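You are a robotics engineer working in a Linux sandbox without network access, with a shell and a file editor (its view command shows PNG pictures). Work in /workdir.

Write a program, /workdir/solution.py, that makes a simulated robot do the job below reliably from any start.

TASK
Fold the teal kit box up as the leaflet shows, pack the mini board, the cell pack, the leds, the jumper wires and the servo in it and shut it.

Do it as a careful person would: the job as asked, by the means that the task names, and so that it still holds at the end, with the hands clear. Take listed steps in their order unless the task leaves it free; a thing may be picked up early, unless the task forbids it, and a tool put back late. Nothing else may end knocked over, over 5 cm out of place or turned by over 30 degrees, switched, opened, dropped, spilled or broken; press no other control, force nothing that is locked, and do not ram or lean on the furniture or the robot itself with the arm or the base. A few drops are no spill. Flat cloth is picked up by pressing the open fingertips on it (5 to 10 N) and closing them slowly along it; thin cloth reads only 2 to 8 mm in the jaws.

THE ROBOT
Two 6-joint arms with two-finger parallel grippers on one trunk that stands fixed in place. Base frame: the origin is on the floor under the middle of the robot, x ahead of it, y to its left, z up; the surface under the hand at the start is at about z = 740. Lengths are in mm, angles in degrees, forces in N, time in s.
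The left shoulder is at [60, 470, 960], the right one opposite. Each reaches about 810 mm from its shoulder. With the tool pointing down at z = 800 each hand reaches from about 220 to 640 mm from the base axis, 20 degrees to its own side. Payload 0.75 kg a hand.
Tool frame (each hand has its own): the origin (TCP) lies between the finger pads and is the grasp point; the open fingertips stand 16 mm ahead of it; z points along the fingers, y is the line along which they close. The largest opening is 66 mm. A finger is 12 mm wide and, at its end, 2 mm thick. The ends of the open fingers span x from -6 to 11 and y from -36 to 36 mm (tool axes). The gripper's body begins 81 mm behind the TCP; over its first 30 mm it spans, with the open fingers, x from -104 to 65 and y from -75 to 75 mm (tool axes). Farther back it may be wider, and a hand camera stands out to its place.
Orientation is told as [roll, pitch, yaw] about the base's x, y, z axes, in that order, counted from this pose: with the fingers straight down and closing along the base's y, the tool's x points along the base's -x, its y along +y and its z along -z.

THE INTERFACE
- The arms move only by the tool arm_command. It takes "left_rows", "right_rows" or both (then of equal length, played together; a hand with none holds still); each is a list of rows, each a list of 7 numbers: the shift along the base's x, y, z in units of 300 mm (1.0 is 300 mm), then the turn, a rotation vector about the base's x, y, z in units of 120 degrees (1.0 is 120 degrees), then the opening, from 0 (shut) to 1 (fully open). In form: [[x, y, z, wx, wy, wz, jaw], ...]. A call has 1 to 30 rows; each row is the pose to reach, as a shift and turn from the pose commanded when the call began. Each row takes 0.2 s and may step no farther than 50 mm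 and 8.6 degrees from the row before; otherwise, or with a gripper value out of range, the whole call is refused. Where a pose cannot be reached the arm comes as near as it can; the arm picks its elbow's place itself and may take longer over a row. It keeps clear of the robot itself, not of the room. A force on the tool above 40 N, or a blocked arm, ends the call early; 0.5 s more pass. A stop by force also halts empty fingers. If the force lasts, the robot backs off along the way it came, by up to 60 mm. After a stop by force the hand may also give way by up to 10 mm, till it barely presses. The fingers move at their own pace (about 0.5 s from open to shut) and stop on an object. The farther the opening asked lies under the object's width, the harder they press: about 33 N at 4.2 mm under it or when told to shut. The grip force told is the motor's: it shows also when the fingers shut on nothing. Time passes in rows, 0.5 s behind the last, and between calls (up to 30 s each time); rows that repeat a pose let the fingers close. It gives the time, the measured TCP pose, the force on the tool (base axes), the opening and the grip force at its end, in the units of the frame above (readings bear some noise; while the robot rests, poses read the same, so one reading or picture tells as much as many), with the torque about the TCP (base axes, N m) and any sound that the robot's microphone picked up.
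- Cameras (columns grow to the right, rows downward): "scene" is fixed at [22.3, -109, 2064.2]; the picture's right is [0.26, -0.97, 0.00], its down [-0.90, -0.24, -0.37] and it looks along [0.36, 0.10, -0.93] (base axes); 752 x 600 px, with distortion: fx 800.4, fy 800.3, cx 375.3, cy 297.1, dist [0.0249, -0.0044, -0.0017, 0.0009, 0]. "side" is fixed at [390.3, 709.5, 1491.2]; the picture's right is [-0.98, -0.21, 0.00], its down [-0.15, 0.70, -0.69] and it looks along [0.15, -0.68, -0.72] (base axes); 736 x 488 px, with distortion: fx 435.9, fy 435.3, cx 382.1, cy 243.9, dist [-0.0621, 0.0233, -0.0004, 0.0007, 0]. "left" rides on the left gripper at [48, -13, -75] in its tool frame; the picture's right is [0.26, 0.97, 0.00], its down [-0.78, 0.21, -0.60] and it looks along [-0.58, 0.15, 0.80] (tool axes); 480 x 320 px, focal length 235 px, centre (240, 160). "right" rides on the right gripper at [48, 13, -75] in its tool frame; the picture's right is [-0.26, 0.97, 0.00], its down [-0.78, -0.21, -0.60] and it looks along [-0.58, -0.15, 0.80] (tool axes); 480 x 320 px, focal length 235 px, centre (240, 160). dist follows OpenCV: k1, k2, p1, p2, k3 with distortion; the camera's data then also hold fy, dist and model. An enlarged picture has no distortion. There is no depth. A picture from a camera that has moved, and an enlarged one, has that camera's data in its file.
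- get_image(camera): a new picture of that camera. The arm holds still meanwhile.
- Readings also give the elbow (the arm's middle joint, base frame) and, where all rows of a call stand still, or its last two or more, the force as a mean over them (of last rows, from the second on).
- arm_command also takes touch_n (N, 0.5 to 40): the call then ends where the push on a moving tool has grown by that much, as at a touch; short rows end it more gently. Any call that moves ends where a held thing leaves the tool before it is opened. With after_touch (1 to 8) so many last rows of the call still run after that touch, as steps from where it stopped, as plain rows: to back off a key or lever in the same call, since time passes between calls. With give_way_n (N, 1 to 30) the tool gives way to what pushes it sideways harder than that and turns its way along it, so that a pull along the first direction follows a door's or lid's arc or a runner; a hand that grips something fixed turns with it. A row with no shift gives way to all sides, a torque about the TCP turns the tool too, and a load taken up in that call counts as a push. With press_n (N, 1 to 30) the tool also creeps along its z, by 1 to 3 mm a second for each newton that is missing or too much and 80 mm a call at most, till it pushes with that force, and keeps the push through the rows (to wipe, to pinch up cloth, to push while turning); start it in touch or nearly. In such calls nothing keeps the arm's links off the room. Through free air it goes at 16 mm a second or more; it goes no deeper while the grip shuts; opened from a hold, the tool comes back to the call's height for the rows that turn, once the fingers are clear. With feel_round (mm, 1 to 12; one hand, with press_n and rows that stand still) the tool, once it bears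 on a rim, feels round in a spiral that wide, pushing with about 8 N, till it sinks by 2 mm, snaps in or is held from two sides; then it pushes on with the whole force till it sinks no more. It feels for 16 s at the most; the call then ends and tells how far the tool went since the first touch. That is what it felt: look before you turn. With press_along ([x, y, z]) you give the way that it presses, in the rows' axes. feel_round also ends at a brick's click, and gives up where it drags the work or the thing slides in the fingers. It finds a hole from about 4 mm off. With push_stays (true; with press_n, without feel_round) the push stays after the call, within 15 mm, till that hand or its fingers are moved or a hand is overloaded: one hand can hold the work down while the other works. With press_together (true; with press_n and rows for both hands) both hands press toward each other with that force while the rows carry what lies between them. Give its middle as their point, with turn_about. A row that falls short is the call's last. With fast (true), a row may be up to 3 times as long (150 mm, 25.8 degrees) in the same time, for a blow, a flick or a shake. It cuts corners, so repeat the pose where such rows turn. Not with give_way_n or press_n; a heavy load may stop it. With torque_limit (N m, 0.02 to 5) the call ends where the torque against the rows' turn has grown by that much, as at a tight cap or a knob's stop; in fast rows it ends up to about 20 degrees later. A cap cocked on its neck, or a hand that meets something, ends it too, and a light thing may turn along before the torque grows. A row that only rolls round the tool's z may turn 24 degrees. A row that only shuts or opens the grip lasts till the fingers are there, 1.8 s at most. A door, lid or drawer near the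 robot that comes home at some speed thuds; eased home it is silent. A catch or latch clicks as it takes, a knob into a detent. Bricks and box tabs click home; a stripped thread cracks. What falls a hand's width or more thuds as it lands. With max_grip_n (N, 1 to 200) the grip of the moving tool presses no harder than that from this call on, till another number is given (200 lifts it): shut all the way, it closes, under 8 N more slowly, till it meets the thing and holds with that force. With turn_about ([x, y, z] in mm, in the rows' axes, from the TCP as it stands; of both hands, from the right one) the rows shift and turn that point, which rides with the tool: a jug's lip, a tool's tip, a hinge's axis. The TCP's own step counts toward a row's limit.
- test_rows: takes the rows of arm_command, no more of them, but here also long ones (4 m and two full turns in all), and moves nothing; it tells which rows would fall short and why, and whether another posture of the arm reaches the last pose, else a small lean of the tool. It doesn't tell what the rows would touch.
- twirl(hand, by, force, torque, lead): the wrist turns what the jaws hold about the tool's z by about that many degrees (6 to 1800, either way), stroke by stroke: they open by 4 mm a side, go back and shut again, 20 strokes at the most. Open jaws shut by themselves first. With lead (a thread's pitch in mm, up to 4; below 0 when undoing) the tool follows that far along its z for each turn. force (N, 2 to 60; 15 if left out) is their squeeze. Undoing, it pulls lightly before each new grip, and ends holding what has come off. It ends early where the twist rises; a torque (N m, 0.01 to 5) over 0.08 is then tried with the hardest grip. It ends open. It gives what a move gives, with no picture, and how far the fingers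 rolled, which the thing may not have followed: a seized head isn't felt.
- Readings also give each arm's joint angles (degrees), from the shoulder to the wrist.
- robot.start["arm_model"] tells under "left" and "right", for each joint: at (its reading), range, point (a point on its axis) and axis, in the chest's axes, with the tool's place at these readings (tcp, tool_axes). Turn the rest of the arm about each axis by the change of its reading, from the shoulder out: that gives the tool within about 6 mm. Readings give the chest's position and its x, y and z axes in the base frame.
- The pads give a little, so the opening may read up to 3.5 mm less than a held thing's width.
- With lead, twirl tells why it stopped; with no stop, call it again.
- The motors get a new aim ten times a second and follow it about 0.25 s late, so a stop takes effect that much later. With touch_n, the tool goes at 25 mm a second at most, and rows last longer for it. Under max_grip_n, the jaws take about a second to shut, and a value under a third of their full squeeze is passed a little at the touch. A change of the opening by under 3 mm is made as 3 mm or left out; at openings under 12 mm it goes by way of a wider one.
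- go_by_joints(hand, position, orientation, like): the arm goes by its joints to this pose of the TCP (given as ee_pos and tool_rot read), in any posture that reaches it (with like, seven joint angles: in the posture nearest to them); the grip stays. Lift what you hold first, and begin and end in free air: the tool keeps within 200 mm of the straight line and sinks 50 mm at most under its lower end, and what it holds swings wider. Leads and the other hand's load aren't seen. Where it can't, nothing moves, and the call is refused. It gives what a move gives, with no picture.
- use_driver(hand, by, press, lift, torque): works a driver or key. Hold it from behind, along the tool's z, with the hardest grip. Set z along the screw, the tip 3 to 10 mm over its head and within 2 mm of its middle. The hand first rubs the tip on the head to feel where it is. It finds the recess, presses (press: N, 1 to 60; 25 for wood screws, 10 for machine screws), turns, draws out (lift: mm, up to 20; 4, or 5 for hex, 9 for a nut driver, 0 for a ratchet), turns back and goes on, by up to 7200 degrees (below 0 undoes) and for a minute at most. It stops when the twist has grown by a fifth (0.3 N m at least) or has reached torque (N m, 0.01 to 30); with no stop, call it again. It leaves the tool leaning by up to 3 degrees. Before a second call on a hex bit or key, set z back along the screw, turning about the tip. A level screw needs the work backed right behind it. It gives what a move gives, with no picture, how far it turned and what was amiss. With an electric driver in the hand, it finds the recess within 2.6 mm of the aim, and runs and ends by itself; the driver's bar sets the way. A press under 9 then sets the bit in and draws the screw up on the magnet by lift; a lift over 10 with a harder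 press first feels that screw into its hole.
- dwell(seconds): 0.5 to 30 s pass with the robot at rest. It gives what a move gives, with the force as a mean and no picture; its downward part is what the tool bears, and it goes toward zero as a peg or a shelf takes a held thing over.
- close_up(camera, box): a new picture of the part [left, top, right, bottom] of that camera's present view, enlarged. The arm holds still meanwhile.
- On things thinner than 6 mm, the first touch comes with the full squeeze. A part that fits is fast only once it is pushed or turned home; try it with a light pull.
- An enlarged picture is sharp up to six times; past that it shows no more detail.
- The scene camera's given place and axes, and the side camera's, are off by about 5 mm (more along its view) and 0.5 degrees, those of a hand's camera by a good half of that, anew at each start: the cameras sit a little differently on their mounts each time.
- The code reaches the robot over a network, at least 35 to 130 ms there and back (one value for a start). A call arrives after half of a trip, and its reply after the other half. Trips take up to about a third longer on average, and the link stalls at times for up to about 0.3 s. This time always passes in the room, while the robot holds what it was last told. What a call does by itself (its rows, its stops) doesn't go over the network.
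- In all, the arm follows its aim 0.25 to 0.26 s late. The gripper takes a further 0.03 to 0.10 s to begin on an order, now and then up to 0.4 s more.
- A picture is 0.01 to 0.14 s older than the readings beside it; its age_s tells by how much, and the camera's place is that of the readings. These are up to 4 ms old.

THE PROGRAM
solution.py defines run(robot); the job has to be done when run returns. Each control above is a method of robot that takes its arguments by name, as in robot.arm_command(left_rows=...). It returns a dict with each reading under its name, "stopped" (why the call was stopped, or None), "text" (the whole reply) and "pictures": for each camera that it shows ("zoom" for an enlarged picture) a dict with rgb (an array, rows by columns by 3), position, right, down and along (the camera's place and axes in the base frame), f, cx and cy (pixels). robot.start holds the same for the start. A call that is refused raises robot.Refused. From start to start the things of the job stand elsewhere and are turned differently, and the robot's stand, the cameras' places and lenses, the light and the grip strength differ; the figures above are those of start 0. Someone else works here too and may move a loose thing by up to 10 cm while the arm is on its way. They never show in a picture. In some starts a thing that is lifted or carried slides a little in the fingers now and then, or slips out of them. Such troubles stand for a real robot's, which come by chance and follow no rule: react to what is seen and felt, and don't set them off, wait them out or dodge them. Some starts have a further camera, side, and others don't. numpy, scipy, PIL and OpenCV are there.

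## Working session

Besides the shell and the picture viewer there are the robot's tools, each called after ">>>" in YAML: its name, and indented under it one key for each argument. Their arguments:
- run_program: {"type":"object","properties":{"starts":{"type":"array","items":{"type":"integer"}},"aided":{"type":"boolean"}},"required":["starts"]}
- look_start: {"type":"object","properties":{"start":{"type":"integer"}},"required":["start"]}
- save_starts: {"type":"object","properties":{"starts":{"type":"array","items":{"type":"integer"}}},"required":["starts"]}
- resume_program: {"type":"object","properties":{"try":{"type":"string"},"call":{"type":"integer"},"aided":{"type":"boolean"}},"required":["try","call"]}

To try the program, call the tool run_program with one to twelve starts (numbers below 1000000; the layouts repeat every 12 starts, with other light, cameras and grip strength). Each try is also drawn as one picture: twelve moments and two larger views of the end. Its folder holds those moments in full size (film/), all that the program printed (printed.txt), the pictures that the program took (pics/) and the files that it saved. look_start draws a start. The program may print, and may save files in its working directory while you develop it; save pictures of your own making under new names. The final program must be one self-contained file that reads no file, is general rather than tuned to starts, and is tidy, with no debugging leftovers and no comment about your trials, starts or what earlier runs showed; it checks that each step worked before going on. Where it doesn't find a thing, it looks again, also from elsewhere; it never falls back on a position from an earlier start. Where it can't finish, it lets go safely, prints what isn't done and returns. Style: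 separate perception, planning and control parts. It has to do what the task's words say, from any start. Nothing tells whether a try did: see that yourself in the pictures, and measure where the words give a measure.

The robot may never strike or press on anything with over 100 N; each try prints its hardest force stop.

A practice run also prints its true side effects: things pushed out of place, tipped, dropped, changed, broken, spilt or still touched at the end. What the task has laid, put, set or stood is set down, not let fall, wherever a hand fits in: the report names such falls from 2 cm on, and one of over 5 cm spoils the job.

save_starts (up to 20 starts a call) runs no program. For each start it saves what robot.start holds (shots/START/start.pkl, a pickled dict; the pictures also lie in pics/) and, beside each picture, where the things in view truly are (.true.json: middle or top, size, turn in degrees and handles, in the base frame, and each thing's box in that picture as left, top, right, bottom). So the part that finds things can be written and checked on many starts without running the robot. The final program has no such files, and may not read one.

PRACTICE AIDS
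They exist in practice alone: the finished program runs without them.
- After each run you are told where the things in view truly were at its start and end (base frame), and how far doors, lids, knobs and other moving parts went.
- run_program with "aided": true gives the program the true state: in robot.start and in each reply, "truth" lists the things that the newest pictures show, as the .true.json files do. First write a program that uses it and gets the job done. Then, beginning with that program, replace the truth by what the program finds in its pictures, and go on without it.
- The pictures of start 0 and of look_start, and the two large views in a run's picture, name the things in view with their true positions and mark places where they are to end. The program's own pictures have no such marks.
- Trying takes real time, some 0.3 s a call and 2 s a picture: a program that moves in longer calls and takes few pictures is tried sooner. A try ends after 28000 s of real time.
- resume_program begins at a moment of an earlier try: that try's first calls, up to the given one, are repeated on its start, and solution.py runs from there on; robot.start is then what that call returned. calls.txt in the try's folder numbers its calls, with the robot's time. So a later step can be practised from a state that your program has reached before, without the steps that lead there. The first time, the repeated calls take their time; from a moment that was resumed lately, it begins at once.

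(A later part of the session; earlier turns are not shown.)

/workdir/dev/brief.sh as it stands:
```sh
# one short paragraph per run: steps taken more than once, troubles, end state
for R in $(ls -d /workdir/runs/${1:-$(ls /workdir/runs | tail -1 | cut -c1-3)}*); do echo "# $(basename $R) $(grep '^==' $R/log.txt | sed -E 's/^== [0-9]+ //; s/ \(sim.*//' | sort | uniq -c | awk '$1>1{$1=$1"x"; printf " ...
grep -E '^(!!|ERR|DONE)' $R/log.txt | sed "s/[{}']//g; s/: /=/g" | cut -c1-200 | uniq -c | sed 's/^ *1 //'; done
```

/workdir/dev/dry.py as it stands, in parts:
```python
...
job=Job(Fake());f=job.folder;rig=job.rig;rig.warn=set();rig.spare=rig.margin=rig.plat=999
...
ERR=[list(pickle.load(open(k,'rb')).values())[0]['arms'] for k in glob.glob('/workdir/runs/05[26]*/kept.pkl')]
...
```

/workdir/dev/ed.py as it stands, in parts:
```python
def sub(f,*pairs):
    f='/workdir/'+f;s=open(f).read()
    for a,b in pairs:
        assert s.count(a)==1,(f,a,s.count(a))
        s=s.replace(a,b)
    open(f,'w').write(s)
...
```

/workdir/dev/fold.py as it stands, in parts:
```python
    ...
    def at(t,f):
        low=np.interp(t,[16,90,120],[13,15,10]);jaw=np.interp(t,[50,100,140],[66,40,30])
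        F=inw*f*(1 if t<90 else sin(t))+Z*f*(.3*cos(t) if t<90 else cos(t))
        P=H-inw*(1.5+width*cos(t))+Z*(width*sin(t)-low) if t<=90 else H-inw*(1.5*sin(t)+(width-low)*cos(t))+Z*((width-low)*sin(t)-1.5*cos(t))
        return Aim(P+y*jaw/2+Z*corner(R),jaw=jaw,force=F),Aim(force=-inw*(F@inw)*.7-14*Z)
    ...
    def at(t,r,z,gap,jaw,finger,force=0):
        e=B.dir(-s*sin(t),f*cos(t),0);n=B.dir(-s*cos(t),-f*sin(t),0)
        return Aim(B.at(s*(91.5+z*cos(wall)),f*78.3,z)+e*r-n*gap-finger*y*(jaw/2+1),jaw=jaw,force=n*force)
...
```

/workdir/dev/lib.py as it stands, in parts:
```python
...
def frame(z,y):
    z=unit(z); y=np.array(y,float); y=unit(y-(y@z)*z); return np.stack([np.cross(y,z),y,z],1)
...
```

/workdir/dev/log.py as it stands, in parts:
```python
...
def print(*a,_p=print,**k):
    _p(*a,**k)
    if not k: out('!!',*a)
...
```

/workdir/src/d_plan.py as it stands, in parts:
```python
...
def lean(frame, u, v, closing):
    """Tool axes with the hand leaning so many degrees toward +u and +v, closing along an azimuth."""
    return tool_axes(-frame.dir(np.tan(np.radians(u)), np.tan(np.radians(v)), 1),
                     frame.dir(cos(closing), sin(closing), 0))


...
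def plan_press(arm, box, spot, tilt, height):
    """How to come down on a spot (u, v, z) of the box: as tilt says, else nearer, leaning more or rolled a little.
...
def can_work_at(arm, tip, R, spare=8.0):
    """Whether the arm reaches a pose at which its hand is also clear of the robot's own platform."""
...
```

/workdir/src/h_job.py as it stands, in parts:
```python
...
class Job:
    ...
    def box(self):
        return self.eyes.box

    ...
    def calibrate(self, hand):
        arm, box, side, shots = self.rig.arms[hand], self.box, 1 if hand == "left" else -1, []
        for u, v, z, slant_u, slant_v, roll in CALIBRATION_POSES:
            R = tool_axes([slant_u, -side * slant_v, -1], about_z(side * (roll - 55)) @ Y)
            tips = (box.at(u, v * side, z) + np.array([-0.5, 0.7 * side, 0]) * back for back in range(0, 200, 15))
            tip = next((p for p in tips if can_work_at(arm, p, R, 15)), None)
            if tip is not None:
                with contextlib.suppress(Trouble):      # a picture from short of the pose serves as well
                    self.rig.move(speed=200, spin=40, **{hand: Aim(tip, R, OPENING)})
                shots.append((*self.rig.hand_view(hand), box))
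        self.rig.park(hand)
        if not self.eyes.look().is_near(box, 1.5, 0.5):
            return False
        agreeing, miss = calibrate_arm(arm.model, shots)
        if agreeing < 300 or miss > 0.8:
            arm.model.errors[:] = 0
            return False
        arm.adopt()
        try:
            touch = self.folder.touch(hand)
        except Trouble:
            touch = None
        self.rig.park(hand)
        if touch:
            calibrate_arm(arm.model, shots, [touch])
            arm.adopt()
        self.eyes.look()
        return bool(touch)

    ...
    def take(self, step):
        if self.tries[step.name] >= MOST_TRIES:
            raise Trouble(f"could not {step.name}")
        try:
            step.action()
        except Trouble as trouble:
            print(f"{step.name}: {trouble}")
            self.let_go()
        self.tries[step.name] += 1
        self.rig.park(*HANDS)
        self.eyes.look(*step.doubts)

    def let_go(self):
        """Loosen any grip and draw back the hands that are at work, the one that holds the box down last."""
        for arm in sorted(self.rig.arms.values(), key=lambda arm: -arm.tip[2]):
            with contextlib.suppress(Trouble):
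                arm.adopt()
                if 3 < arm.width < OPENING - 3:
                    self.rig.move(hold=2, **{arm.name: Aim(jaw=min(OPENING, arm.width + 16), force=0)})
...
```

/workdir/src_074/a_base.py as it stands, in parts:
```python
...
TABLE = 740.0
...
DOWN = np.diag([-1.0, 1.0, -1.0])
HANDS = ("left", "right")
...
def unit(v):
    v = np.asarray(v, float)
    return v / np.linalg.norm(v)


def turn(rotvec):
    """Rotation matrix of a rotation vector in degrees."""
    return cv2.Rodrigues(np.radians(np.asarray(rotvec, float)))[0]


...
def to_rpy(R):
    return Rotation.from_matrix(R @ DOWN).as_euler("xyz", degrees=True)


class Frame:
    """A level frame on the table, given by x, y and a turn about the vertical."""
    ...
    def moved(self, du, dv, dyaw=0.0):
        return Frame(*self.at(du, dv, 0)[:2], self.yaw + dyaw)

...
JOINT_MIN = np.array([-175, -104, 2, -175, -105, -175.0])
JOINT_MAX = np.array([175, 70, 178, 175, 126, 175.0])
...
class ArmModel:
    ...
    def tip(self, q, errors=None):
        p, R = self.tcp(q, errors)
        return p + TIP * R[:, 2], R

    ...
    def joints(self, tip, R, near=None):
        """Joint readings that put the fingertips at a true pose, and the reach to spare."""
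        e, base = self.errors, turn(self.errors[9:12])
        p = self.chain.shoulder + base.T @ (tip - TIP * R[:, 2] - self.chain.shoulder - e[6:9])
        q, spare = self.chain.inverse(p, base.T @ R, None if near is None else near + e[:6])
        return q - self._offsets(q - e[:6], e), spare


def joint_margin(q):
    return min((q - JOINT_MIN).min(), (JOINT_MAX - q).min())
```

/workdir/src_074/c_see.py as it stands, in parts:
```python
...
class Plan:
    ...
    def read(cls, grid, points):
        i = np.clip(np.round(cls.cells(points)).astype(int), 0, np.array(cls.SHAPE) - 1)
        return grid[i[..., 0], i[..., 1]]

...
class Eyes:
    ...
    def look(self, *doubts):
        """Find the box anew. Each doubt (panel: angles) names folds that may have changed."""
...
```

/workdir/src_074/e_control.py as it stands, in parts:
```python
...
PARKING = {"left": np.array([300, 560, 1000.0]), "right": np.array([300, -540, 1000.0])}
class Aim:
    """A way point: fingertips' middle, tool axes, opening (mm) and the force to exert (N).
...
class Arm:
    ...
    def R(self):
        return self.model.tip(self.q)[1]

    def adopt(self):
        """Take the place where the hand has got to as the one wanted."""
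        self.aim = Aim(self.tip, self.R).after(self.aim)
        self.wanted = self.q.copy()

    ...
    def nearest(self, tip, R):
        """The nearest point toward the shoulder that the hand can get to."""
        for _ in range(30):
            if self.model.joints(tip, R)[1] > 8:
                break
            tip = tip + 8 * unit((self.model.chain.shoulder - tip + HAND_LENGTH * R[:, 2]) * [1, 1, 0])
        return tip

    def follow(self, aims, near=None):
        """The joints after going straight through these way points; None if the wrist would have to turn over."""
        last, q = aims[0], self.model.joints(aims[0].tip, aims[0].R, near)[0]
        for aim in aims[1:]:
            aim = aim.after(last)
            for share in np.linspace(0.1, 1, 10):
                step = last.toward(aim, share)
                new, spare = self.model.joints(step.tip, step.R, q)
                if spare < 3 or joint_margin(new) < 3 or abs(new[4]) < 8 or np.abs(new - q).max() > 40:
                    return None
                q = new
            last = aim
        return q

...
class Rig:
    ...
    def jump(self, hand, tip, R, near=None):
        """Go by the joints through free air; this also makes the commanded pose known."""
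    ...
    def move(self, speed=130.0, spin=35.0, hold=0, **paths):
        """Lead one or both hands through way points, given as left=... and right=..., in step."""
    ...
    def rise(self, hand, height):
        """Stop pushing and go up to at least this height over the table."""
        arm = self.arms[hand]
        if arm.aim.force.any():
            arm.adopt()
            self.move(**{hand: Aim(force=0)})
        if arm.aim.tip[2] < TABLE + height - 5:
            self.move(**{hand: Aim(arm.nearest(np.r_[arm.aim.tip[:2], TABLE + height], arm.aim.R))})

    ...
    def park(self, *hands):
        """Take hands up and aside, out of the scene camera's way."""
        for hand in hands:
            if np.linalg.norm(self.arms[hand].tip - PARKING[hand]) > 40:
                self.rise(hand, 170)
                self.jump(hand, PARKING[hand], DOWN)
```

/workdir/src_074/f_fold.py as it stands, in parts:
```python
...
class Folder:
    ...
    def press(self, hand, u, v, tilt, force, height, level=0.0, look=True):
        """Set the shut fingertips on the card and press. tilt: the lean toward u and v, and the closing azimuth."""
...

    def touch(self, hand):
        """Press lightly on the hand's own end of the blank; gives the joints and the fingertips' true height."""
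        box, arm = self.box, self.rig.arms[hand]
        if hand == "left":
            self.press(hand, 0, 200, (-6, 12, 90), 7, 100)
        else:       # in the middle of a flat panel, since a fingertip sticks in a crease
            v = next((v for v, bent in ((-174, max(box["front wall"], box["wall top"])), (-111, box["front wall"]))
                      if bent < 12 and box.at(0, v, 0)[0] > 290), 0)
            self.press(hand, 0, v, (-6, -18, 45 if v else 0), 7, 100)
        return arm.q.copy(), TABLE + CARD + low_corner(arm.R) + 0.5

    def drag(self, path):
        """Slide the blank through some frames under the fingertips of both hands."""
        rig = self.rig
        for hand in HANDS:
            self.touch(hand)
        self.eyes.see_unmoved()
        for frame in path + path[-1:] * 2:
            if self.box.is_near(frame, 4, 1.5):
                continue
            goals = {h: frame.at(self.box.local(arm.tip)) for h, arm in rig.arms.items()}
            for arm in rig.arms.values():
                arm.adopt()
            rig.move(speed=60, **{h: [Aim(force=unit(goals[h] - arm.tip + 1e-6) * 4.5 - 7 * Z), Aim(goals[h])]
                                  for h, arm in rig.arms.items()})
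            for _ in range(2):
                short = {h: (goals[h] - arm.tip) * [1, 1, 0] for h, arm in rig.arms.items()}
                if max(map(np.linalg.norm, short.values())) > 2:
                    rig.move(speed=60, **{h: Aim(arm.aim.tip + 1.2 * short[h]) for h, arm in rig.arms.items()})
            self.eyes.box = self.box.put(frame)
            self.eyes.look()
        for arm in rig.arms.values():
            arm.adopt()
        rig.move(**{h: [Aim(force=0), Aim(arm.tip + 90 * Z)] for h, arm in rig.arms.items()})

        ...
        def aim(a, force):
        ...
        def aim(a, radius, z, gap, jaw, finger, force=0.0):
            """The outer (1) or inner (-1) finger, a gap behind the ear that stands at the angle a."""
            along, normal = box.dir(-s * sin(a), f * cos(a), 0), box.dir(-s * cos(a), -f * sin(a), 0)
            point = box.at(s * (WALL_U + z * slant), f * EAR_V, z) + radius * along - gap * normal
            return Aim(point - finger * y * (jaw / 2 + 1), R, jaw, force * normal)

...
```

```bash
cd /workdir && sh dev/brief.sh 075; cut -c1-250 runs/075_start338/log.txt | tail -50; ls runs/075_start338/pics | tail
```

```text
# 075_start328 2x pack the leds; 
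DONE 655 sim 962 real 615 NW=90, nbe=90, nfe=90, IW=90, WT=89, BW=88, FW=90, nwg=88, LID=94, TK=86, fbe=90, fwg=89, FAR=90, ffe=90
# 075_start337 2x move the box for the front; 
!! scene sees leds [-53.3  55.9] 12 [48. 34. 17.]
DONE 705 sim 1064 real 646 nfe=90, NW=90, FW=90, WT=89, IW=90, nbe=90, BW=88, ffe=90, FAR=90, LID=94, nwg=88, fbe=90, fwg=89, TK=86
# 075_start338 
!! move the box for the near wall=the right hand cannot reach [425.   1. 745.]
ERR Trouble(the right hand cannot reach [389.  -1. 885.]) rows:103 < move:182 < move:37 < rise:232 < park:255 < take:100 < take:74 < work:87 < go:94
# 075_start339 
DONE 594 sim 903 real 559 NW=90, nbe=90, nfe=90, BW=88, FW=90, nwg=88, WT=89, IW=90, LID=94, fbe=90, FAR=90, fwg=89, ffe=90, TK=86
# 075_start340 2x pack the leds; 
DONE 661 sim 969 real 606 NW=90, nbe=90, nfe=90, BW=88, FW=90, WT=89, IW=90, nwg=88, FAR=90, TK=86, LID=94, fbe=90, fwg=89, ffe=90
# 075_start341 2x pack the mini board; 
DONE 628 sim 976 real 611 IW=90, WT=89, FW=90, nfe=90, NW=90, ffe=90, nbe=90, BW=88, nwg=88, LID=94, fbe=90, FAR=90, fwg=89, TK=86
# 075_start342 
DONE 612 sim 909 real 552 nfe=90, NW=90, FW=90, WT=88, IW=91, nbe=90, BW=88, ffe=90, FAR=90, LID=94, nwg=88, fbe=90, fwg=89, TK=86
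# 075_start343 2x pack the leds; 
!! pack the leds=the leds is not in the fingers
DONE 608 sim 917 real 556 FW=90, WT=89, nfe=90, IW=90, NW=90, ffe=90, FAR=90, BW=88, nbe=90, LID=94, nwg=88, fbe=90, fwg=89, TK=86
# 075_start344 2x pack the servo; 
DONE 665 sim 1009 real 628 FW=90, nfe=90, NW=90, WT=89, IW=90, ffe=90, BW=88, FAR=90, nbe=90, TK=86, LID=94, nwg=88, fbe=90, fwg=89
# 075_start345 
!! scene sees servo [ 1.9 -2.6] 0 [44. 36. 18.]
DONE 632 sim 973 real 586 NW=90, nbe=90, nfe=90, BW=88, FW=90, WT=89, nwg=88, IW=90, LID=94, fbe=90, FAR=90, fwg=89, ffe=90, TK=86
# 075_start346 2x put the jumper wires aside; 
DONE 633 sim 935 real 579 NW=90, FW=90, nfe=90, WT=89, IW=90, BW=88, nbe=90, FAR=90, ffe=90, LID=94, nwg=88, fbe=90, fwg=89, TK=86
# 075_start347 2x pack the jumper wires; 
DONE 624 sim 927 real 572 NW=90, nfe=90, FW=90, WT=89, IW=90, nbe=91, BW=89, FAR=90, ffe=90, nwg=88, LID=94, fbe=90, fwg=89, TK=86
  63 calibrate:76 R -3,-2,165 e -3,-1,-5 F -1,0,-2 | 
cal dz -2.6 9 1231 0.2 [ 0.1 -0.5  0.8  0.1  0.6 -2.6 -7.2 -7.8 -1.   0.   0.1  0.   3.1  2.   0.8 -0.3 -0.1 -0.1 -0.1 -0.1] 2
  65 look [336.6  29.5] -26.5 q0.86 err [ 0.7 -0.5  0.1] 
stations [(412, 9), (372, 6), (372, 4), (382, -141), (382, -141)] cam [ 0.3 -0.2 -9.9] off [-12.1  -7.    0.4] found 5 edge [np.float64(184.0), np.float64(184.0)]
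== 69 put the cell pack aside (sim 74 real 57)
  70 hover:34 R 82,-285,57 e -2,-2,-3 F 0,0,1 | 
  hand sees cell pack [-2.2 -0.3] 0 [54. 32. 16.]
  72 carry:73 R 96,-278,34 e 1,-2,-1 F -2,-4,3 | 
  73 carry:74 R 94,-281,3 e 0,-5,-2 F 0,2,2 | 
  74 carry:75 R 96,-276,5 e 1,-4,-2 F -1,-4,1 | 
  75 carry:76 R 96,-276,5 e 1,-4,-2 F -1,-4,2 w30.8 | 
  76 carry:79 R 186,-335,36 e -1,-3,-3 F -3,-2,2 w30.8 | 
  77 set_down:93 R 187,-335,14 e -1,-3,-3 F -0,1,1 w30.8 | 
  78 set_down:96 R 189,-333,5 e 0,-2,0 F -4,-5,9 w30.8 | 
  79 set_down:97 R 190,-332,3 e 1,-1,-2 F -2,-3,2 | 
  80 set_down:98 R 188,-333,67 e 0,-1,-0 F -1,0,-4 | 
  81 take:100 R 187,-334,170 e -0,-1,0 F -0,-0,-3 | 
  83 look [336.6  29.5] -26.5 q0.86 err [ 0.7 -0.5  0.1] 
== 85 put the leds aside (sim 96 real 70)
  86 hover:34 R 184,-256,59 e 0,-2,-1 F 0,0,1 | 
  hand sees leds [-2.6  0.2] 0 [48. 34. 17.]
  88 carry:73 R 169,-251,33 e 1,-1,-2 F 0,2,2 | 
  89 carry:74 R 168,-251,3 e -1,-2,-2 F 0,1,3 | 
  90 carry:75 R 169,-250,5 e 0,-2,-2 F -1,-2,-1 | 
  91 carry:76 R 169,-248,5 e 0,-1,-2 F 1,-1,0 w32.3 | 
  92 carry:79 R 174,-250,36 e 1,0,-3 F -1,-0,2 w32.3 | 
  93 set_down:93 R 172,-255,14 e -1,-4,-3 F -0,0,2 w32.3 | 
  94 set_down:96 R 176,-249,5 e 2,-1,-0 F -4,-5,6 w32.3 | 
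  95 set_down:97 R 177,-247,4 e 3,1,-1 F -1,-1,2 | 
  96 set_down:98 R 174,-252,65 e 0,-1,-2 F -1,-1,-3 | 
  97 take:100 R 173,-253,166 e -0,-3,-4 F 0,0,-4 | 
  99 look [336.6  29.5] -26.5 q0.86 err [ 0.7 -0.5  0.1] 
== 101 move the box for the near wall (sim 120 real 87)
  102 press:24 L -0,198,98 e -0,-2,-2 F -6,0,1 | 
  103 look [336.6  29.5] -26.5 q0.85 err [ 0.7 -0.4  0. ] 
  104 press:28 L -2,199,12 e -2,-1,-3 F 1,0,3 | 
  105 press:29 L -1,199,4 e -1,-1,2 F -3,1,20 | 
  107 press:24 R -0,1,99 e -0,1,-1 F 1,1,1 | 
  108 look [336.9  29.2] -26.6 q0.86 err [0.9 0.3 0. ] 
  109 press:28 R -1,0,14 e -1,0,-2 F -0,1,2 | 
  110 press:29 R 1,0,5 e 1,0,2 F -0,-3,16 | 
  111 look [336.9  29.2] -26.6 q0.84 err [1.  0.2 0. ] 
  112 drag:75 L -15,193,4 e -1,0,0 F 8,3,6 R 67,18,4 e -11,2,-1 F -8,-7,11 | box(372,28,0 y-18 t0) 
  112 drag:80 L -15,193,4 e -1,0,0 F 8,3,6 R 67,18,4 e -11,2,-1 F -8,-7,11 | 
!! move the box for the near wall: the right hand cannot reach [425.   1. 745.]
  113 let_go:111 R 60,-4,68 e -0,-1,-3 F 1,9,-2 | 
  114 let_go:111 L -24,209,71 e -1,1,-1 F 6,-1,-2 | 
  115 take:100 L -25,208,166 e -2,1,-4 F -0,-1,-3 | 
  116 take:100 R 60,-6,67 e -0,-3,-4 F 1,9,-2 | 
ERR Trouble('the right hand cannot reach [389.  -1. 885.]') rows:103 < move:182 < move:37 < rise:232 < park:255 < take:100 < take:74 < work:87 < go:94
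117_scene.json
117_scene.png
118_zoom.json
118_zoom.png
120_zoom.json
120_zoom.png
126_zoom.json
126_zoom.png
130_zoom.json
130_zoom.png
```

View /workdir/runs/075_start338/film.png

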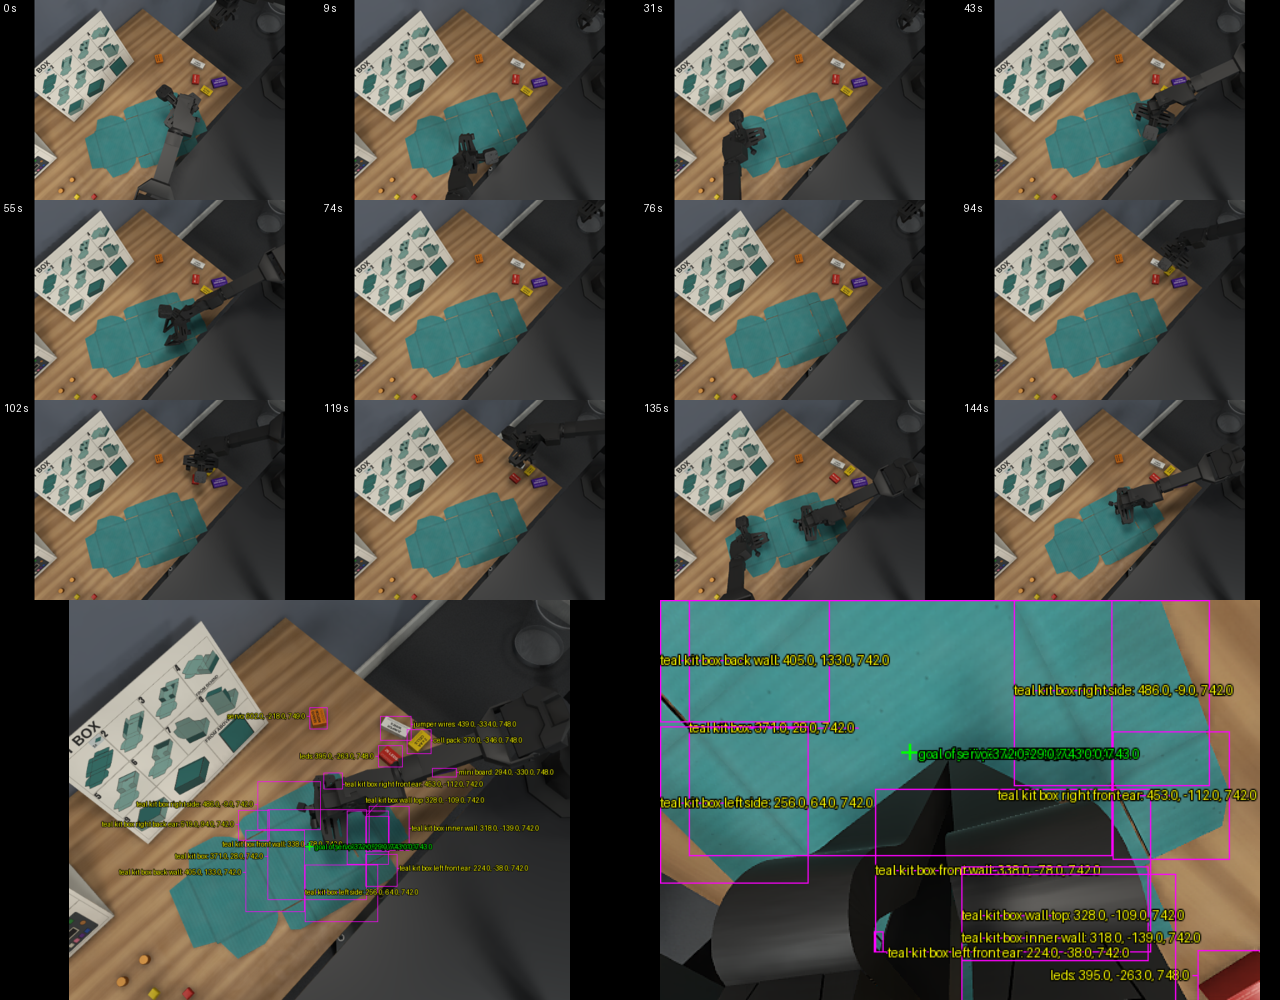

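```bash
cd /workdir && cat src/a_base.py | sed -n 60,214p; cat dev/dry.py
```

```text
def tool_axes(along, closing):
    """Tool orientation with the fingers along one direction, closing nearest to another."""
    z = unit(along)
    y = unit(np.asarray(closing, float) - np.dot(closing, z) * z)
    return np.stack([np.cross(y, z), y, z], 1)


def from_rpy(angles):
    return Rotation.from_euler("xyz", angles, degrees=True).as_matrix() @ DOWN


def to_rpy(R):
    return Rotation.from_matrix(R @ DOWN).as_euler("xyz", degrees=True)


class Frame:
    """A level frame on the table, given by x, y and a turn about the vertical."""

    def __init__(self, x, y, yaw):
        self.origin = np.array([x, y, TABLE], float)
        self.yaw = float(yaw)
        self.R = about_z(yaw)

    def at(self, *p):
        return self.origin + self.dir(*p)

    def dir(self, *d):
        return np.asarray(d[0] if len(d) == 1 else d, float) @ self.R.T

    def local(self, p):
        return (np.asarray(p, float) - self.origin) @ self.R

    def moved(self, du, dv, dyaw=0.0):
        return Frame(*self.at(du, dv, 0)[:2], self.yaw + dyaw)

    def toward(self, other, share):
        return Frame(*(self.origin + share * (other.origin - self.origin))[:2],
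                     self.yaw + share * wrap(other.yaw - self.yaw))

    def carried(self, start, goal):
        """Where this frame gets to when it goes along with another from start to goal."""
        return Frame(*goal.at(start.local(self.origin))[:2], self.yaw + goal.yaw - start.yaw)

    def is_near(self, other, mm, degrees):
        return np.linalg.norm(self.origin - other.origin) < mm and abs(wrap(self.yaw - other.yaw)) < degrees


# ======================================================================== arm kinematics

UPPER_ARM, FOREARM, HAND_LENGTH, ELBOW_BEND = 305.94, 300.0, 200.0, 11.31
TIP = 16.0
OPENING = 66.0
JOINT_MIN = np.array([-175, -104, 2, -175, -105, -175.0])
JOINT_MAX = np.array([175, 70, 178, 175, 126, 175.0])


class Chain:
    """The arm as its motors read it: joint angles to the TCP and back."""

    def __init__(self, hand):
        self.sign = -1 if hand == "left" else 1
        self.shoulder = np.array([60.0, -470.0 * self.sign, 960.0])

    def links(self, q):
        """Elbow, wrist, tool orientation and the six joint axes."""
        waist = about_z(self.sign * q[0])
        elbow = self.shoulder + UPPER_ARM * (waist @ about_y(q[1] + ELBOW_BEND))[:, 2]
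        fore = waist @ about_y(q[1] + q[2])
        rolled = fore @ about_z(self.sign * q[3])
        R = rolled @ about_y(q[4]) @ about_z(self.sign * q[5])
        axes = np.array([self.sign * Z, waist[:, 1], waist[:, 1], self.sign * fore[:, 2],
                         rolled[:, 1], self.sign * R[:, 2]])
        return elbow, elbow + FOREARM * fore[:, 2], R, axes

    def forward(self, q):
        _, wrist, R, _ = self.links(q)
        return wrist + HAND_LENGTH * R[:, 2], R

    def inverse(self, p, R, near=None):
        """Joint angles for a TCP pose, and the reach to spare (mm)."""
        d = p - HAND_LENGTH * R[:, 2] - self.shoulder
        spare = UPPER_ARM + FOREARM - np.linalg.norm(d)
        r = UPPER_ARM + FOREARM - max(spare, 1e-3)
        waist = np.degrees(np.arctan2(d[1], d[0]))
        line = np.degrees(np.arctan2(np.hypot(d[0], d[1]), d[2]))
        upper = line - np.degrees(np.arccos((UPPER_ARM ** 2 + r * r - FOREARM ** 2) / (2 * UPPER_ARM * r)))
        fore = line + np.degrees(np.arccos((FOREARM ** 2 + r * r - UPPER_ARM ** 2) / (2 * FOREARM * r)))
        M = (about_z(waist) @ about_y(fore)).T @ R
        pitch = np.degrees(np.arccos(np.clip(M[2, 2], -1, 1)))
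        rolls = np.degrees([np.arctan2(M[1, 2], M[0, 2]), np.arctan2(M[2, 1], -M[2, 0])])
        shoulder = upper - ELBOW_BEND
        options = []
        for flip in (0, 180):
            a, b = wrap(self.sign * (rolls + flip))
            q = np.array([self.sign * waist, shoulder, fore - shoulder, a, -pitch if flip else pitch, b])
            if near is not None:
                q[[3, 5]] = near[[3, 5]] + wrap(q[[3, 5]] - near[[3, 5]])
            options.append(q)
        if near is None:
            return min(options, key=lambda q: abs(q[3]) + 0.4 * abs(q[5]) + 1000 * (joint_margin(q) < 4)), spare
        return min(options, key=lambda q: np.abs(q - near).sum()), spare

    def statics(self, q):
        """Jacobian of the fingertips (m per rad) and the levers of the links' weights."""
        elbow, wrist, R, axes = self.links(q)
        tip = wrist + (HAND_LENGTH + TIP) * R[:, 2]
        pivots = np.array([self.shoulder, self.shoulder, elbow, wrist, wrist, wrist])
        out = about_z(self.sign * q[0])[:, 0]
        levers = np.array([elbow - self.shoulder, wrist - elbow, HAND_LENGTH * R[:, 2]]) @ out / 300
        return np.cross(axes, tip - pivots).T / 1000, levers


class ArmModel:
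    """Where the hand and its camera truly are for given joint readings.

    The errors are joint offsets (6), the shoulder's place (6), the camera's mount (6) and flex (2).
    """

    SPREAD = np.array([2.0] * 6 + [10, 10, 5, 0.5, 0.5, 1] + [3, 3, 4, 0.4, 0.4, 0.4] + [0.5, 0.5])

    def __init__(self, hand):
        self.chain = Chain(hand)
        self.errors = np.zeros(len(self.SPREAD))

    def _offsets(self, q, e):
        lever = self.chain.statics(q)[1]
        return e[:6] + [0, e[18] * (lever @ [1, 0.6, 0.2]), e[19] * (lever @ [0, 1, 0.35]), 0, 0, 0]

    def tcp(self, q, errors=None):
        e = self.errors if errors is None else errors
        p, R = self.chain.forward(q + self._offsets(q, e))
        base = turn(e[9:12])
        return self.chain.shoulder + e[6:9] + base @ (p - self.chain.shoulder), base @ R

    def tip(self, q, errors=None):
        p, R = self.tcp(q, errors)
        return p + TIP * R[:, 2], R

    def camera(self, q, mount, errors=None):
        """Place and axes of the hand's camera; mount is its given place and axes in the tool frame."""
        e = self.errors if errors is None else errors
        p, R = self.tcp(q, e)
        return p + R @ (mount[0] + e[12:15]), R @ turn(e[15:18]) @ mount[1]

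    def joints(self, tip, R, near=None):
        """Joint readings that put the fingertips at a true pose, and the reach to spare."""
        e, base = self.errors, turn(self.errors[9:12])
        p = self.chain.shoulder + base.T @ (tip - TIP * R[:, 2] - self.chain.shoulder - e[6:9])
        q, spare = self.chain.inverse(p, base.T @ R, None if near is None else near + e[:6])
        return q - self._offsets(q - e[:6], e), spare


def joint_margin(q):
    return min((q - JOINT_MIN).min(), (JOINT_MAX - q).min())
"""kinematic dry run of all steps round their stations: python3 dev/dry.py N_random [names]"""
import glob,pickle,sys,collections
for _f in sorted(glob.glob('/workdir/src/[a-y]*.py')): exec(compile(open(_f).read(),_f,'exec'))
class Fake:
    class Refused(Exception): pass
    start=pickle.load(open('/workdir/shots/1/start.pkl','rb'))
def send(s,rows):
    for h,p in rows.items():
        a=s.arms[h]
        for r in p:
            if np.abs(r[2]-a.q).max()>30: s.warn.add('jump')
            s.spare=min(s.spare,a.model.joints(r[1].tip,r[1].R,r[2])[1]);a.q=r[2];s.margin=min(s.margin,joint_margin(r[2]))
            (t,R)=r[0];x,_,z=(t+TIP*R[:,2]+hand_shape(round(r[1].jaw/11)*11)@R.T).T;s.plat=min(s.plat,np.r_[x[z<865],999].min())
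        a.told,a.aim,a.wanted,a.drag=p[-1];a.width=a.aim.jaw
    return 30
def jump(s,h,tip,R,near=None):
    s.jumps=getattr(s,"jumps",0)+1;a=s.arms[h];a.q,sp=a.model.joints(tip,R,near);assert sp>0;joint_margin(a.q)<0 and s.warn.add("jumplimit");a.told=a.model.chain.forward(a.q);a.aim=Aim(force=0).after(a.aim);a.adopt()
Rig._send=send;Rig.jump=jump;Eyes.look=lambda s,*d:s.box
job=Job(Fake());f=job.folder;rig=job.rig;rig.warn=set();rig.spare=rig.margin=rig.plat=999
class T: inside=np.full(Plan.SHAPE,50.)
job.eyes.table=T
W={'near wall':85,'far wall':85};E={e:88 for e in EARS}
steps=[('near wall',{},'NW',lambda:f.fold_wall(-1,0)),('far wall',{},'FAR',lambda:f.fold_wall(1,0)),('near wall',W,'NW2',lambda:f.fold_wall(-1,1)),('far wall',W,'FAR2',lambda:f.fold_wall(1,1))]
steps+=[('front',W,e,lambda s=s:f.fold_ear(*s)) for e,s in EARS.items()]
steps+=[('front',W|E,'sq',lambda:f.square_walls([-1,1],0)),('front',W|E,'WT',lambda:f.crease_wall_top(0)),('front',W|E,'front',lambda:f.fold_front(0)),('front',W|E|{'wall top':90},'front2',lambda:f.fold_front(1))]
steps+=[('front',W|E,'tow',lambda:f.tow([Frame(395+off[0],-135+off[1],0)]))]
steps+=[('near wing',{},'nwg',lambda:f.fold_wing(-1,0)),('lid',{},'fwg',lambda:f.fold_wing(1,0)),('lid',{'near wing':70},'nwg2',lambda:f.fold_wing(-1,1)),('lid',{'far wing':70},'fwg2',lambda:f.fold_wing(1,1)),('lid',{},'TK',lambda:f.crease_tuck(0)),('lid',{},'BW',f.fold_back_wall),('lid',{'back wall':28},'shut',f.shut_lid),('lid',{'back wall':40,'lid':30},'shut2',f.shut_lid)]
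ERR=[list(pickle.load(open(k,'rb')).values())[0]['arms'] for k in glob.glob('/workdir/runs/05[26]*/kept.pkl')]
for st,folds,name,act in steps:
    if sys.argv[2:] and name not in sys.argv[2:]: continue
    x,y,yaw=(TRAY_STATIONS|LID_STATIONS)[st];o=[];rng=np.random.default_rng(0);M=[]
    for i in range(int(sys.argv[1])):
        e=ERR[i%len(ERR)]
        for h in HANDS: rig.arms[h].model.errors=e[h][0];jump(rig,h,PARKING[h],DOWN)
        off=np.mean([e[h][0][6:8] for h in HANDS],0);a=rng.uniform(0,360);r=rng.choice([5,10,14])
        ri=rng.choice([0,0,20,40,52]);dx=r*cos(a)+('near' in st)*rng.choice([0,0,-8,20,30])-ri/2*(st=='far wall');dy=r*sin(a)-(st in TRAY_STATIONS)*ri;da=rng.choice([-3.5,0,3.5])
        job.eyes.box=Box(x+dx+off[0],y+dy+off[1],yaw+da,folds);rig.warn=set();rig.spare=rig.margin=rig.plat=999;rig.jumps=0
        try: act()
        except Trouble as t:
            import traceback;rig.warn.add(str(t)[4:9]+' '+[f'{x.name}:{x.lineno}' for x in traceback.extract_tb(t.__traceback__) if 'fold.py' in x.filename and x.name!='work'][-1])
        if rig.warn: o.append((round(dx),round(dy),float(da),*rig.warn))
        M.append((rig.spare,rig.margin,rig.plat,rig.jumps))
    print(name,'min spare,margin,platform',np.min(M,0).round(),np.mean(M,0).round(1),len(o),o[:6],flush=True)
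```

```bash
cd /workdir && cat > /tmp/t.py <<'EOF'
import sys;sys.argv=['x','0','none']
exec(open('/workdir/dev/dry.py').read())
K=pickle.load(open('/workdir/runs/075_start338/kept.pkl','rb'))[101]
for h in HANDS: rig.arms[h].model.errors=K['arms'][h][0]
b=Box(*K['box']);a=rig.right
(u,v,_),R=plan_press(a,b,np.array([0,0,0.]),(-6,-18,0),100);print(u,v,to_rpy(R))
q=None
for p in [b.at(0,0,100),b.at(0,0,4),[380,15,745],[412,9,745],[425,1,745],[400,-2,807],[389,-1,885]]:
    q,s=a.model.joints(np.array(p,float),R,q);print(np.round(p),q.round(),round(s),round(joint_margin(q)))
EOF
python3 /tmp/t.py
```

```text
0.0 0.0 [   2.55389669   18.68731555 -126.51410792]
[337.  30. 840.] [  63.   40.   72.   -7.   50. -164.] 85 11
[337.  30. 744.] [  63.   49.   74.   -9.   38. -162.] 92 13
[380  15 745] [  58.   50.   71.   -6.   39. -169.] 83 6
[412   9 745] [  55.   53.   66.   -5.   42. -173.] 70 2
[425   1 745] [  53.   53.   66.   -4.   42. -175.] 69 0
[400  -2 807] [  55.   44.   71.   -4.   46. -173.] 83 2
[389  -1 885] [  56.   37.   68.   -4.   56. -173.] 75 2
```

```bash
cd /workdir && python3 - <<'EOF'
import sys;sys.path.insert(0,'dev')
from ed import *
sub('src/f_fold.py',('''            for arm in rig.arms.values():
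                arm.adopt()
            rig.move(speed=60, **{h: [Aim(force=unit(goals[h] - arm.tip + 1e-6) * 4.5 - 7 * Z), Aim(goals[h])]
                                  for h, arm in rig.arms.items()})
''','''            turned = frame.R @ self.box.R.T
            for arm in rig.arms.values():
                arm.adopt()
            rig.move(speed=60, **{h: [Aim(force=unit(goals[h] - arm.tip + 1e-6) * 4.5 - 7 * Z),
                                      arm.eased(goals[h], turned @ arm.R)] for h, arm in rig.arms.items()})
'''))
sub('src/e_control.py',('''    def follow(self, aims''','''    def eased(self, tip, R):
        """A way point at this pose, turned as little as keeps the wrist's joints well inside their ranges."""
        q = self.model.joints(tip, R, self.wanted)[0]
        return Aim(tip, self.model.tip(np.clip(q, JOINT_MIN + 10, JOINT_MAX - 10))[1] if joint_margin(q) < 10 else R)

    def follow(self, aims'''),
('''Aim(arm.nearest(np.r_[arm.aim.tip[:2], TABLE + height], arm.aim.R))})''',
 '''arm.eased(arm.nearest(np.r_[arm.aim.tip[:2], TABLE + height], arm.aim.R), arm.aim.R)})'''))
sub('src/h_job.py',('''        self.tries[step.name] += 1
        self.rig.park(*HANDS)
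        self.eyes.look(*step.doubts)
''','''        self.tries[step.name] += 1
        self.clear_view()
        self.eyes.look(*step.doubts)

    def clear_view(self):
        """Park both hands; one that finds the other in its way gets a second turn."""
        for hand in HANDS * 2:
            with contextlib.suppress(Trouble):
                self.rig.park(hand)
'''),('''        with contextlib.suppress(Trouble):
            job.rig.park(*HANDS)
''','''        job.clear_view()
'''))
EOF
grep -n "^HANDS" src/a_base.py
cat > dev/drydrag.py <<'EOF'
"""kinematic dry run of the first drag from round the layouts' poses"""
import sys;sys.argv,A=['x','0','none'],sys.argv
exec(open('/workdir/dev/dry.py').read())
L=[(443,68,9),(393,57,0),(349,37,-27),(418,-10,15),(438,108,13),(485,54,-9),(460,51,-7),(408,71,-17),(399,109,-5),(397,6,20),(412,95,-18),(472,147,-18)]
rng=np.random.default_rng(1);S=float(A[2])
for k,(x,y,yaw) in enumerate(L):
    o=[];M=[]
    for i in range(int(A[1])):
        e=ERR[rng.integers(len(ERR))]
        for h in HANDS: rig.arms[h].model.errors=e[h][0];jump(rig,h,PARKING[h],DOWN)
        off=np.mean([e[h][0][6:8] for h in HANDS],0);d=rng.uniform(-S,S,3)*[1,1,.25]
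        b=job.eyes.box=Box(x+off[0]+d[0],y+off[1]+d[1],yaw+d[2]);rig.warn=set();rig.spare=rig.margin=rig.plat=999;rig.jumps=0
        g=Frame(425+off[0]+rng.choice([0,30,-8]),15+off[1]-rng.choice([0,50]),0);path=[[g],[b.moved(0,-40),g]][i%2]
        try: f.drag(path);rig.park(*HANDS)
        except Trouble as t:
            import traceback;rig.warn.add(str(t)[4:9]+' '+[f'{x.name}:{x.lineno}' for x in traceback.extract_tb(t.__traceback__) if 'src' in x.filename and x.name not in('work','rows','move','plan_press')][-1])
        if rig.warn: o.append((*d.round().tolist(),*rig.warn))
        M.append((rig.spare,rig.margin,rig.plat,rig.jumps))
    print(k,np.min(M,0).round(),len(o),o[:4],flush=True)
EOF
python3 dev/drydrag.py 20 5; python3 dev/drydrag.py 30 60
```

```text
17:HANDS = ("left", "right")
0 [ 88.  21. 324.   2.] 0 []
1 [121.  30. 304.   2.] 0 []
2 [ 49.   2. 168.   2.] 0 []
3 [128.  29. 273.   2.] 0 []
4 [ 63.  17. 303.   2.] 0 []
5 [110.  25. 324.   2.] 0 []
6 [123.  29. 328.   2.] 0 []
7 [124.  30. 242.   2.] 0 []
8 [123.  29. 291.   2.] 0 []
9 [118.  26. 240.   2.] 0 []
10 [126.  30. 243.   2.] 0 []
11 [ 87.  21. 301.   2.] 0 []
0 [ 12.   3. 245.   2.] 0 []
1 [104.  25. 207.   2.] 0 []
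2 [ 24.   3. 162.   2.] 0 []
3 [ 35.  10. 205.   2.] 0 []
4 [ 12.   3. 226.   2.] 0 []
5 [ 18.   6. 314.   2.] 0 []
6 [ 50.  14. 259.   2.] 0 []
7 [ 90.  13. 176.   2.] 0 []
8 [ 75.  19. 213.   2.] 0 []
9 [ 32.  10. 145.   2.] 0 []
10 [ 83.  15. 183.   2.] 0 []
11 [ 13.   3. 208.   2.] 0 []
```

```bash
cd /workdir; cat > /tmp/t.py <<'EOF'
import sys;sys.argv=['x','0','none']
exec(open('/workdir/dev/dry.py').read())
import traceback
K=pickle.load(open('/workdir/runs/075_start338/kept.pkl','rb'))[101]
for h in HANDS: rig.arms[h].model.errors=K['arms'][h][0]
_m=Rig.move
def mv(s,**k):
    s.spare=s.margin=s.plat=999;_m(s,**k);print([f'{x.name}:{x.lineno}' for x in traceback.extract_stack() if 'src' in x.filename][-2:],[h for h in k if h in HANDS],round(s.spare),round(s.margin),round(s.plat),s.right.q.round())
Rig.move=mv
for dx in (0,12):
  for h in HANDS: jump(rig,h,PARKING[h],DOWN)
  b=Box(*K['box']);job.eyes.box=b.put(b.moved(dx,0));f.drag([Frame(412,9,0)]);rig.park(*HANDS)
EOF
python3 /tmp/t.py
```

```text
['press:24', 'travel:254'] ['left'] 161 45 420 [-14. -19. 117.  -0.  81. -12.]
['touch:56', 'press:28'] ['left'] 164 35 375 [-14. -19. 117.  -0.  81. -12.]
['touch:56', 'press:29'] ['left'] 170 33 370 [-14. -19. 117.  -0.  81. -12.]
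['press:24', 'travel:254'] ['right'] 72 10 327 [  63.   40.   72.   -7.   50. -164.]
['touch:60', 'press:28'] ['right'] 88 12 231 [  63.   48.   74.   -9.   40. -162.]
['touch:60', 'press:29'] ['right'] 92 13 228 [  63.   49.   74.   -9.   38. -162.]
['drag:76'] ['left', 'right'] 67 10 235 [  51.   54.   65.    9.   44. -165.]
['drag:86'] ['left', 'right'] 61 10 305 [  51.   45.   62.    8.   54. -163.]
['park:260', 'rise:237'] ['left'] 168 51 999 [  51.   45.   62.    8.   54. -163.]
['park:260', 'rise:237'] ['right'] 45 13 999 [  51.   41.   55.    7.   66. -161.]
['press:24', 'travel:254'] ['left'] 149 43 432 [-14. -19. 117.  -0.  81. -12.]
['touch:56', 'press:28'] ['left'] 153 33 385 [-14. -19. 117.  -0.  81. -12.]
['touch:56', 'press:29'] ['left'] 158 32 381 [-14. -19. 117.  -0.  81. -12.]
['press:24', 'travel:254'] ['right'] 193 33 294 [ 61.  21. 105.  -9.  36. 142.]
['touch:60', 'press:28'] ['right'] 197 28 205 [ 61.  32. 107. -13.  23. 147.]
['touch:60', 'press:29'] ['right'] 202 27 203 [ 61.  33. 107. -14.  21. 148.]
['drag:76'] ['left', 'right'] 148 27 208 [42. 40. 92. 17. 31. 78.]
['drag:86'] ['left', 'right'] 141 30 347 [42. 30. 90. 13. 43. 83.]
['park:260', 'rise:237'] ['left'] 168 51 999 [42. 30. 90. 13. 43. 83.]
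['park:260', 'rise:237'] ['right'] 122 42 999 [42. 24. 85. 11. 55. 86.]
```

```bash
cd /workdir && sed -i 's/(-6, -18, 45 if v else 0), 7, 100)/(-6, -18, 45), 7, 100)/' src/f_fold.py && python3 dev/drydrag.py 20 5 | sed -n 3p; python3 dev/drydrag.py 30 60
```

```text
2 [ 49.  17. 168.   2.] 0 []
0 [ 12.   3. 245.   2.] 0 []
1 [104.  25. 207.   2.] 0 []
2 [ 24.   3. 165.   2.] 0 []
3 [ 35.  10. 205.   2.] 0 []
4 [ 12.   3. 226.   2.] 0 []
5 [ 18.   6. 314.   2.] 0 []
6 [ 50.  14. 259.   2.] 0 []
7 [ 90.  13. 176.   2.] 0 []
8 [ 75.  19. 213.   2.] 0 []
9 [ 32.  10. 145.   2.] 0 []
10 [ 83.  15. 183.   2.] 0 []
11 [ 13.   3. 208.   2.] 0 []
```

```bash
cd /workdir && python3 - <<'EOF'
import sys;sys.path.insert(0,'dev')
from ed import *
sub('src/f_fold.py',('''    def touch(self, hand):
''','''    def touch(self, hand, path=()):
'''),('''            v = next((v for v, bent in ((-174, max(box["front wall"], box["wall top"])), (-111, box["front wall"]))
                      if bent < 12 and box.at(0, v, 0)[0] > 290), 0)
            self.press(hand, 0, v, (-6, -18, 45), 7, 100)
''','''            tilt, bends = (-6, -18, 45), {-174: max(box["front wall"], box["wall top"]), -111: box["front wall"]}
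            v = next((v for v, bend in bends.items() if bend < 12
                      and all(can_work_at(arm, f.at(0, v, 4), lean(f, *tilt)) for f in (box, *path))), 0)
            self.press(hand, 0, v, tilt, 7, 100)
'''),('''            self.touch(hand)
''','''            self.touch(hand, path)
'''))
EOF
python3 dev/drydrag.py 20 5; python3 dev/drydrag.py 30 60; python3 dev/dry.py 24; grep -h "touch\|press:2[89] R" runs/075_start3*/log.txt | grep -v "^cal" | awk '{print $4}' | cut -d, -f2 | awk '{printf "%d\n", $1/20}' | sort -n | uniq -c
```

```text
0 [ 88.  21. 324.   2.] 0 []
1 [121.  30. 304.   2.] 0 []
2 [ 24.  12. 219.   2.] 0 []
3 [128.  29. 273.   2.] 0 []
4 [ 63.  17. 303.   2.] 0 []
5 [110.  25. 324.   2.] 0 []
6 [123.  29. 328.   2.] 0 []
7 [124.  30. 242.   2.] 0 []
8 [123.  29. 291.   2.] 0 []
9 [118.  26. 240.   2.] 0 []
10 [126.  30. 243.   2.] 0 []
11 [ 87.  21. 301.   2.] 0 []
0 [ 21.   6. 245.   0.] 2 [(58.0, 55.0, 7.0, 'right press:23'), (50.0, 39.0, 12.0, 'right press:23')]
1 [104.  25. 207.   2.] 0 []
2 [ 24.   3. 176.   2.] 0 []
3 [ 35.  10. 205.   2.] 0 []
4 [ 13.   4. 226.   0.] 6 [(48.0, 26.0, 5.0, 'right press:23'), (-16.0, 44.0, 12.0, 'right press:23'), (28.0, 40.0, 12.0, 'right press:23'), (51.0, 52.0, 3.0, 'right press:23')]
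5 [ 18.   6. 314.   2.] 0 []
6 [ 50.  14. 259.   2.] 0 []
7 [ 13.   4. 204.   2.] 0 []
8 [ 75.  19. 213.   2.] 0 []
9 [ 32.  10. 145.   2.] 0 []
10 [ 13.   4. 200.   2.] 0 []
11 [ 16.   6. 208.   0.] 1 [(49.0, 50.0, 8.0, 'right press:23')]
NW min spare,margin,platform [ 20.   3. 188.   0.] [ 29.7   5.8 219.6   0. ] 0 []
FAR min spare,margin,platform [ 15.   4. 188.   1.] [ 17.5   5.4 221.4   1.5] 0 []
NW2 min spare,margin,platform [ 17.   3. 190.   0.] [ 28.2   7.2 222.4   0. ] 0 []
FAR2 min spare,margin,platform [ 15.   6. 206.   0.] [ 20.1   7.  233.5   0. ] 0 []
near back ear min spare,margin,platform [113.  25. 172.   0.] [135.9  28.3 196.    0. ] 0 []
far back ear min spare,margin,platform [ 24.   8. 286.   0.] [ 54.5  16.1 303.1   0. ] 0 []
near front ear min spare,margin,platform [ 91.  21. 185.   0.] [118.8  25.6 206.2   0. ] 0 []
far front ear min spare,margin,platform [ 42.  13. 286.   0.] [ 72.3  19.7 306.1   0. ] 0 []
sq min spare,margin,platform [ 73.  21. 211.   0.] [ 96.7  24.2 227.9   0. ] 0 []
WT min spare,margin,platform [ 26.   4. 279.   0.] [ 45.1   8.7 295.8   0. ] 0 []
front min spare,margin,platform [ 78.  11. 224.   0.] [ 97.6  18.8 240.3   0. ] 0 []
front2 min spare,margin,platform [ 78.  11. 223.   0.] [ 97.6  18.8 238.9   0. ] 0 []
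tow min spare,margin,platform [ 91.  28. 300.   0.] [116.7  32.2 317.3   0. ] 0 []
nwg min spare,margin,platform [ 26.   3. 166.   0.] [ 37.1   5.7 207.2   0. ] 1 [(-18, -9, 3.5, 'left  fold_over:157')]
fwg min spare,margin,platform [ 13.   5. 199.   0.] [ 18.1   5.6 229.9   0.5] 0 []
nwg2 min spare,margin,platform [ 28.   3. 167.   0.] [ 43.3   7.4 198.    0. ] 0 []
fwg2 min spare,margin,platform [ 28.   6. 199.   0.] [ 40.5  10.8 229.9   0.5] 0 []
TK min spare,margin,platform [ 45.   9. 233.   0.] [ 59.7  12.4 265.2   0.5] 0 []
BW min spare,margin,platform [ 39.  26. 293.   0.] [ 56.7  30.7 310.7   0. ] 0 []
shut min spare,margin,platform [ 24.   9. 290.   0.] [ 40.3  14.  309.8   0. ] 0 []
shut2 min spare,margin,platform [ 24.   9. 290.   0.] [ 40.3  14.  310.8   0. ] 0 []
     78 -8
     22 -4
     16 -2
     50 -1
     26 0
     22 2
     66 10
```

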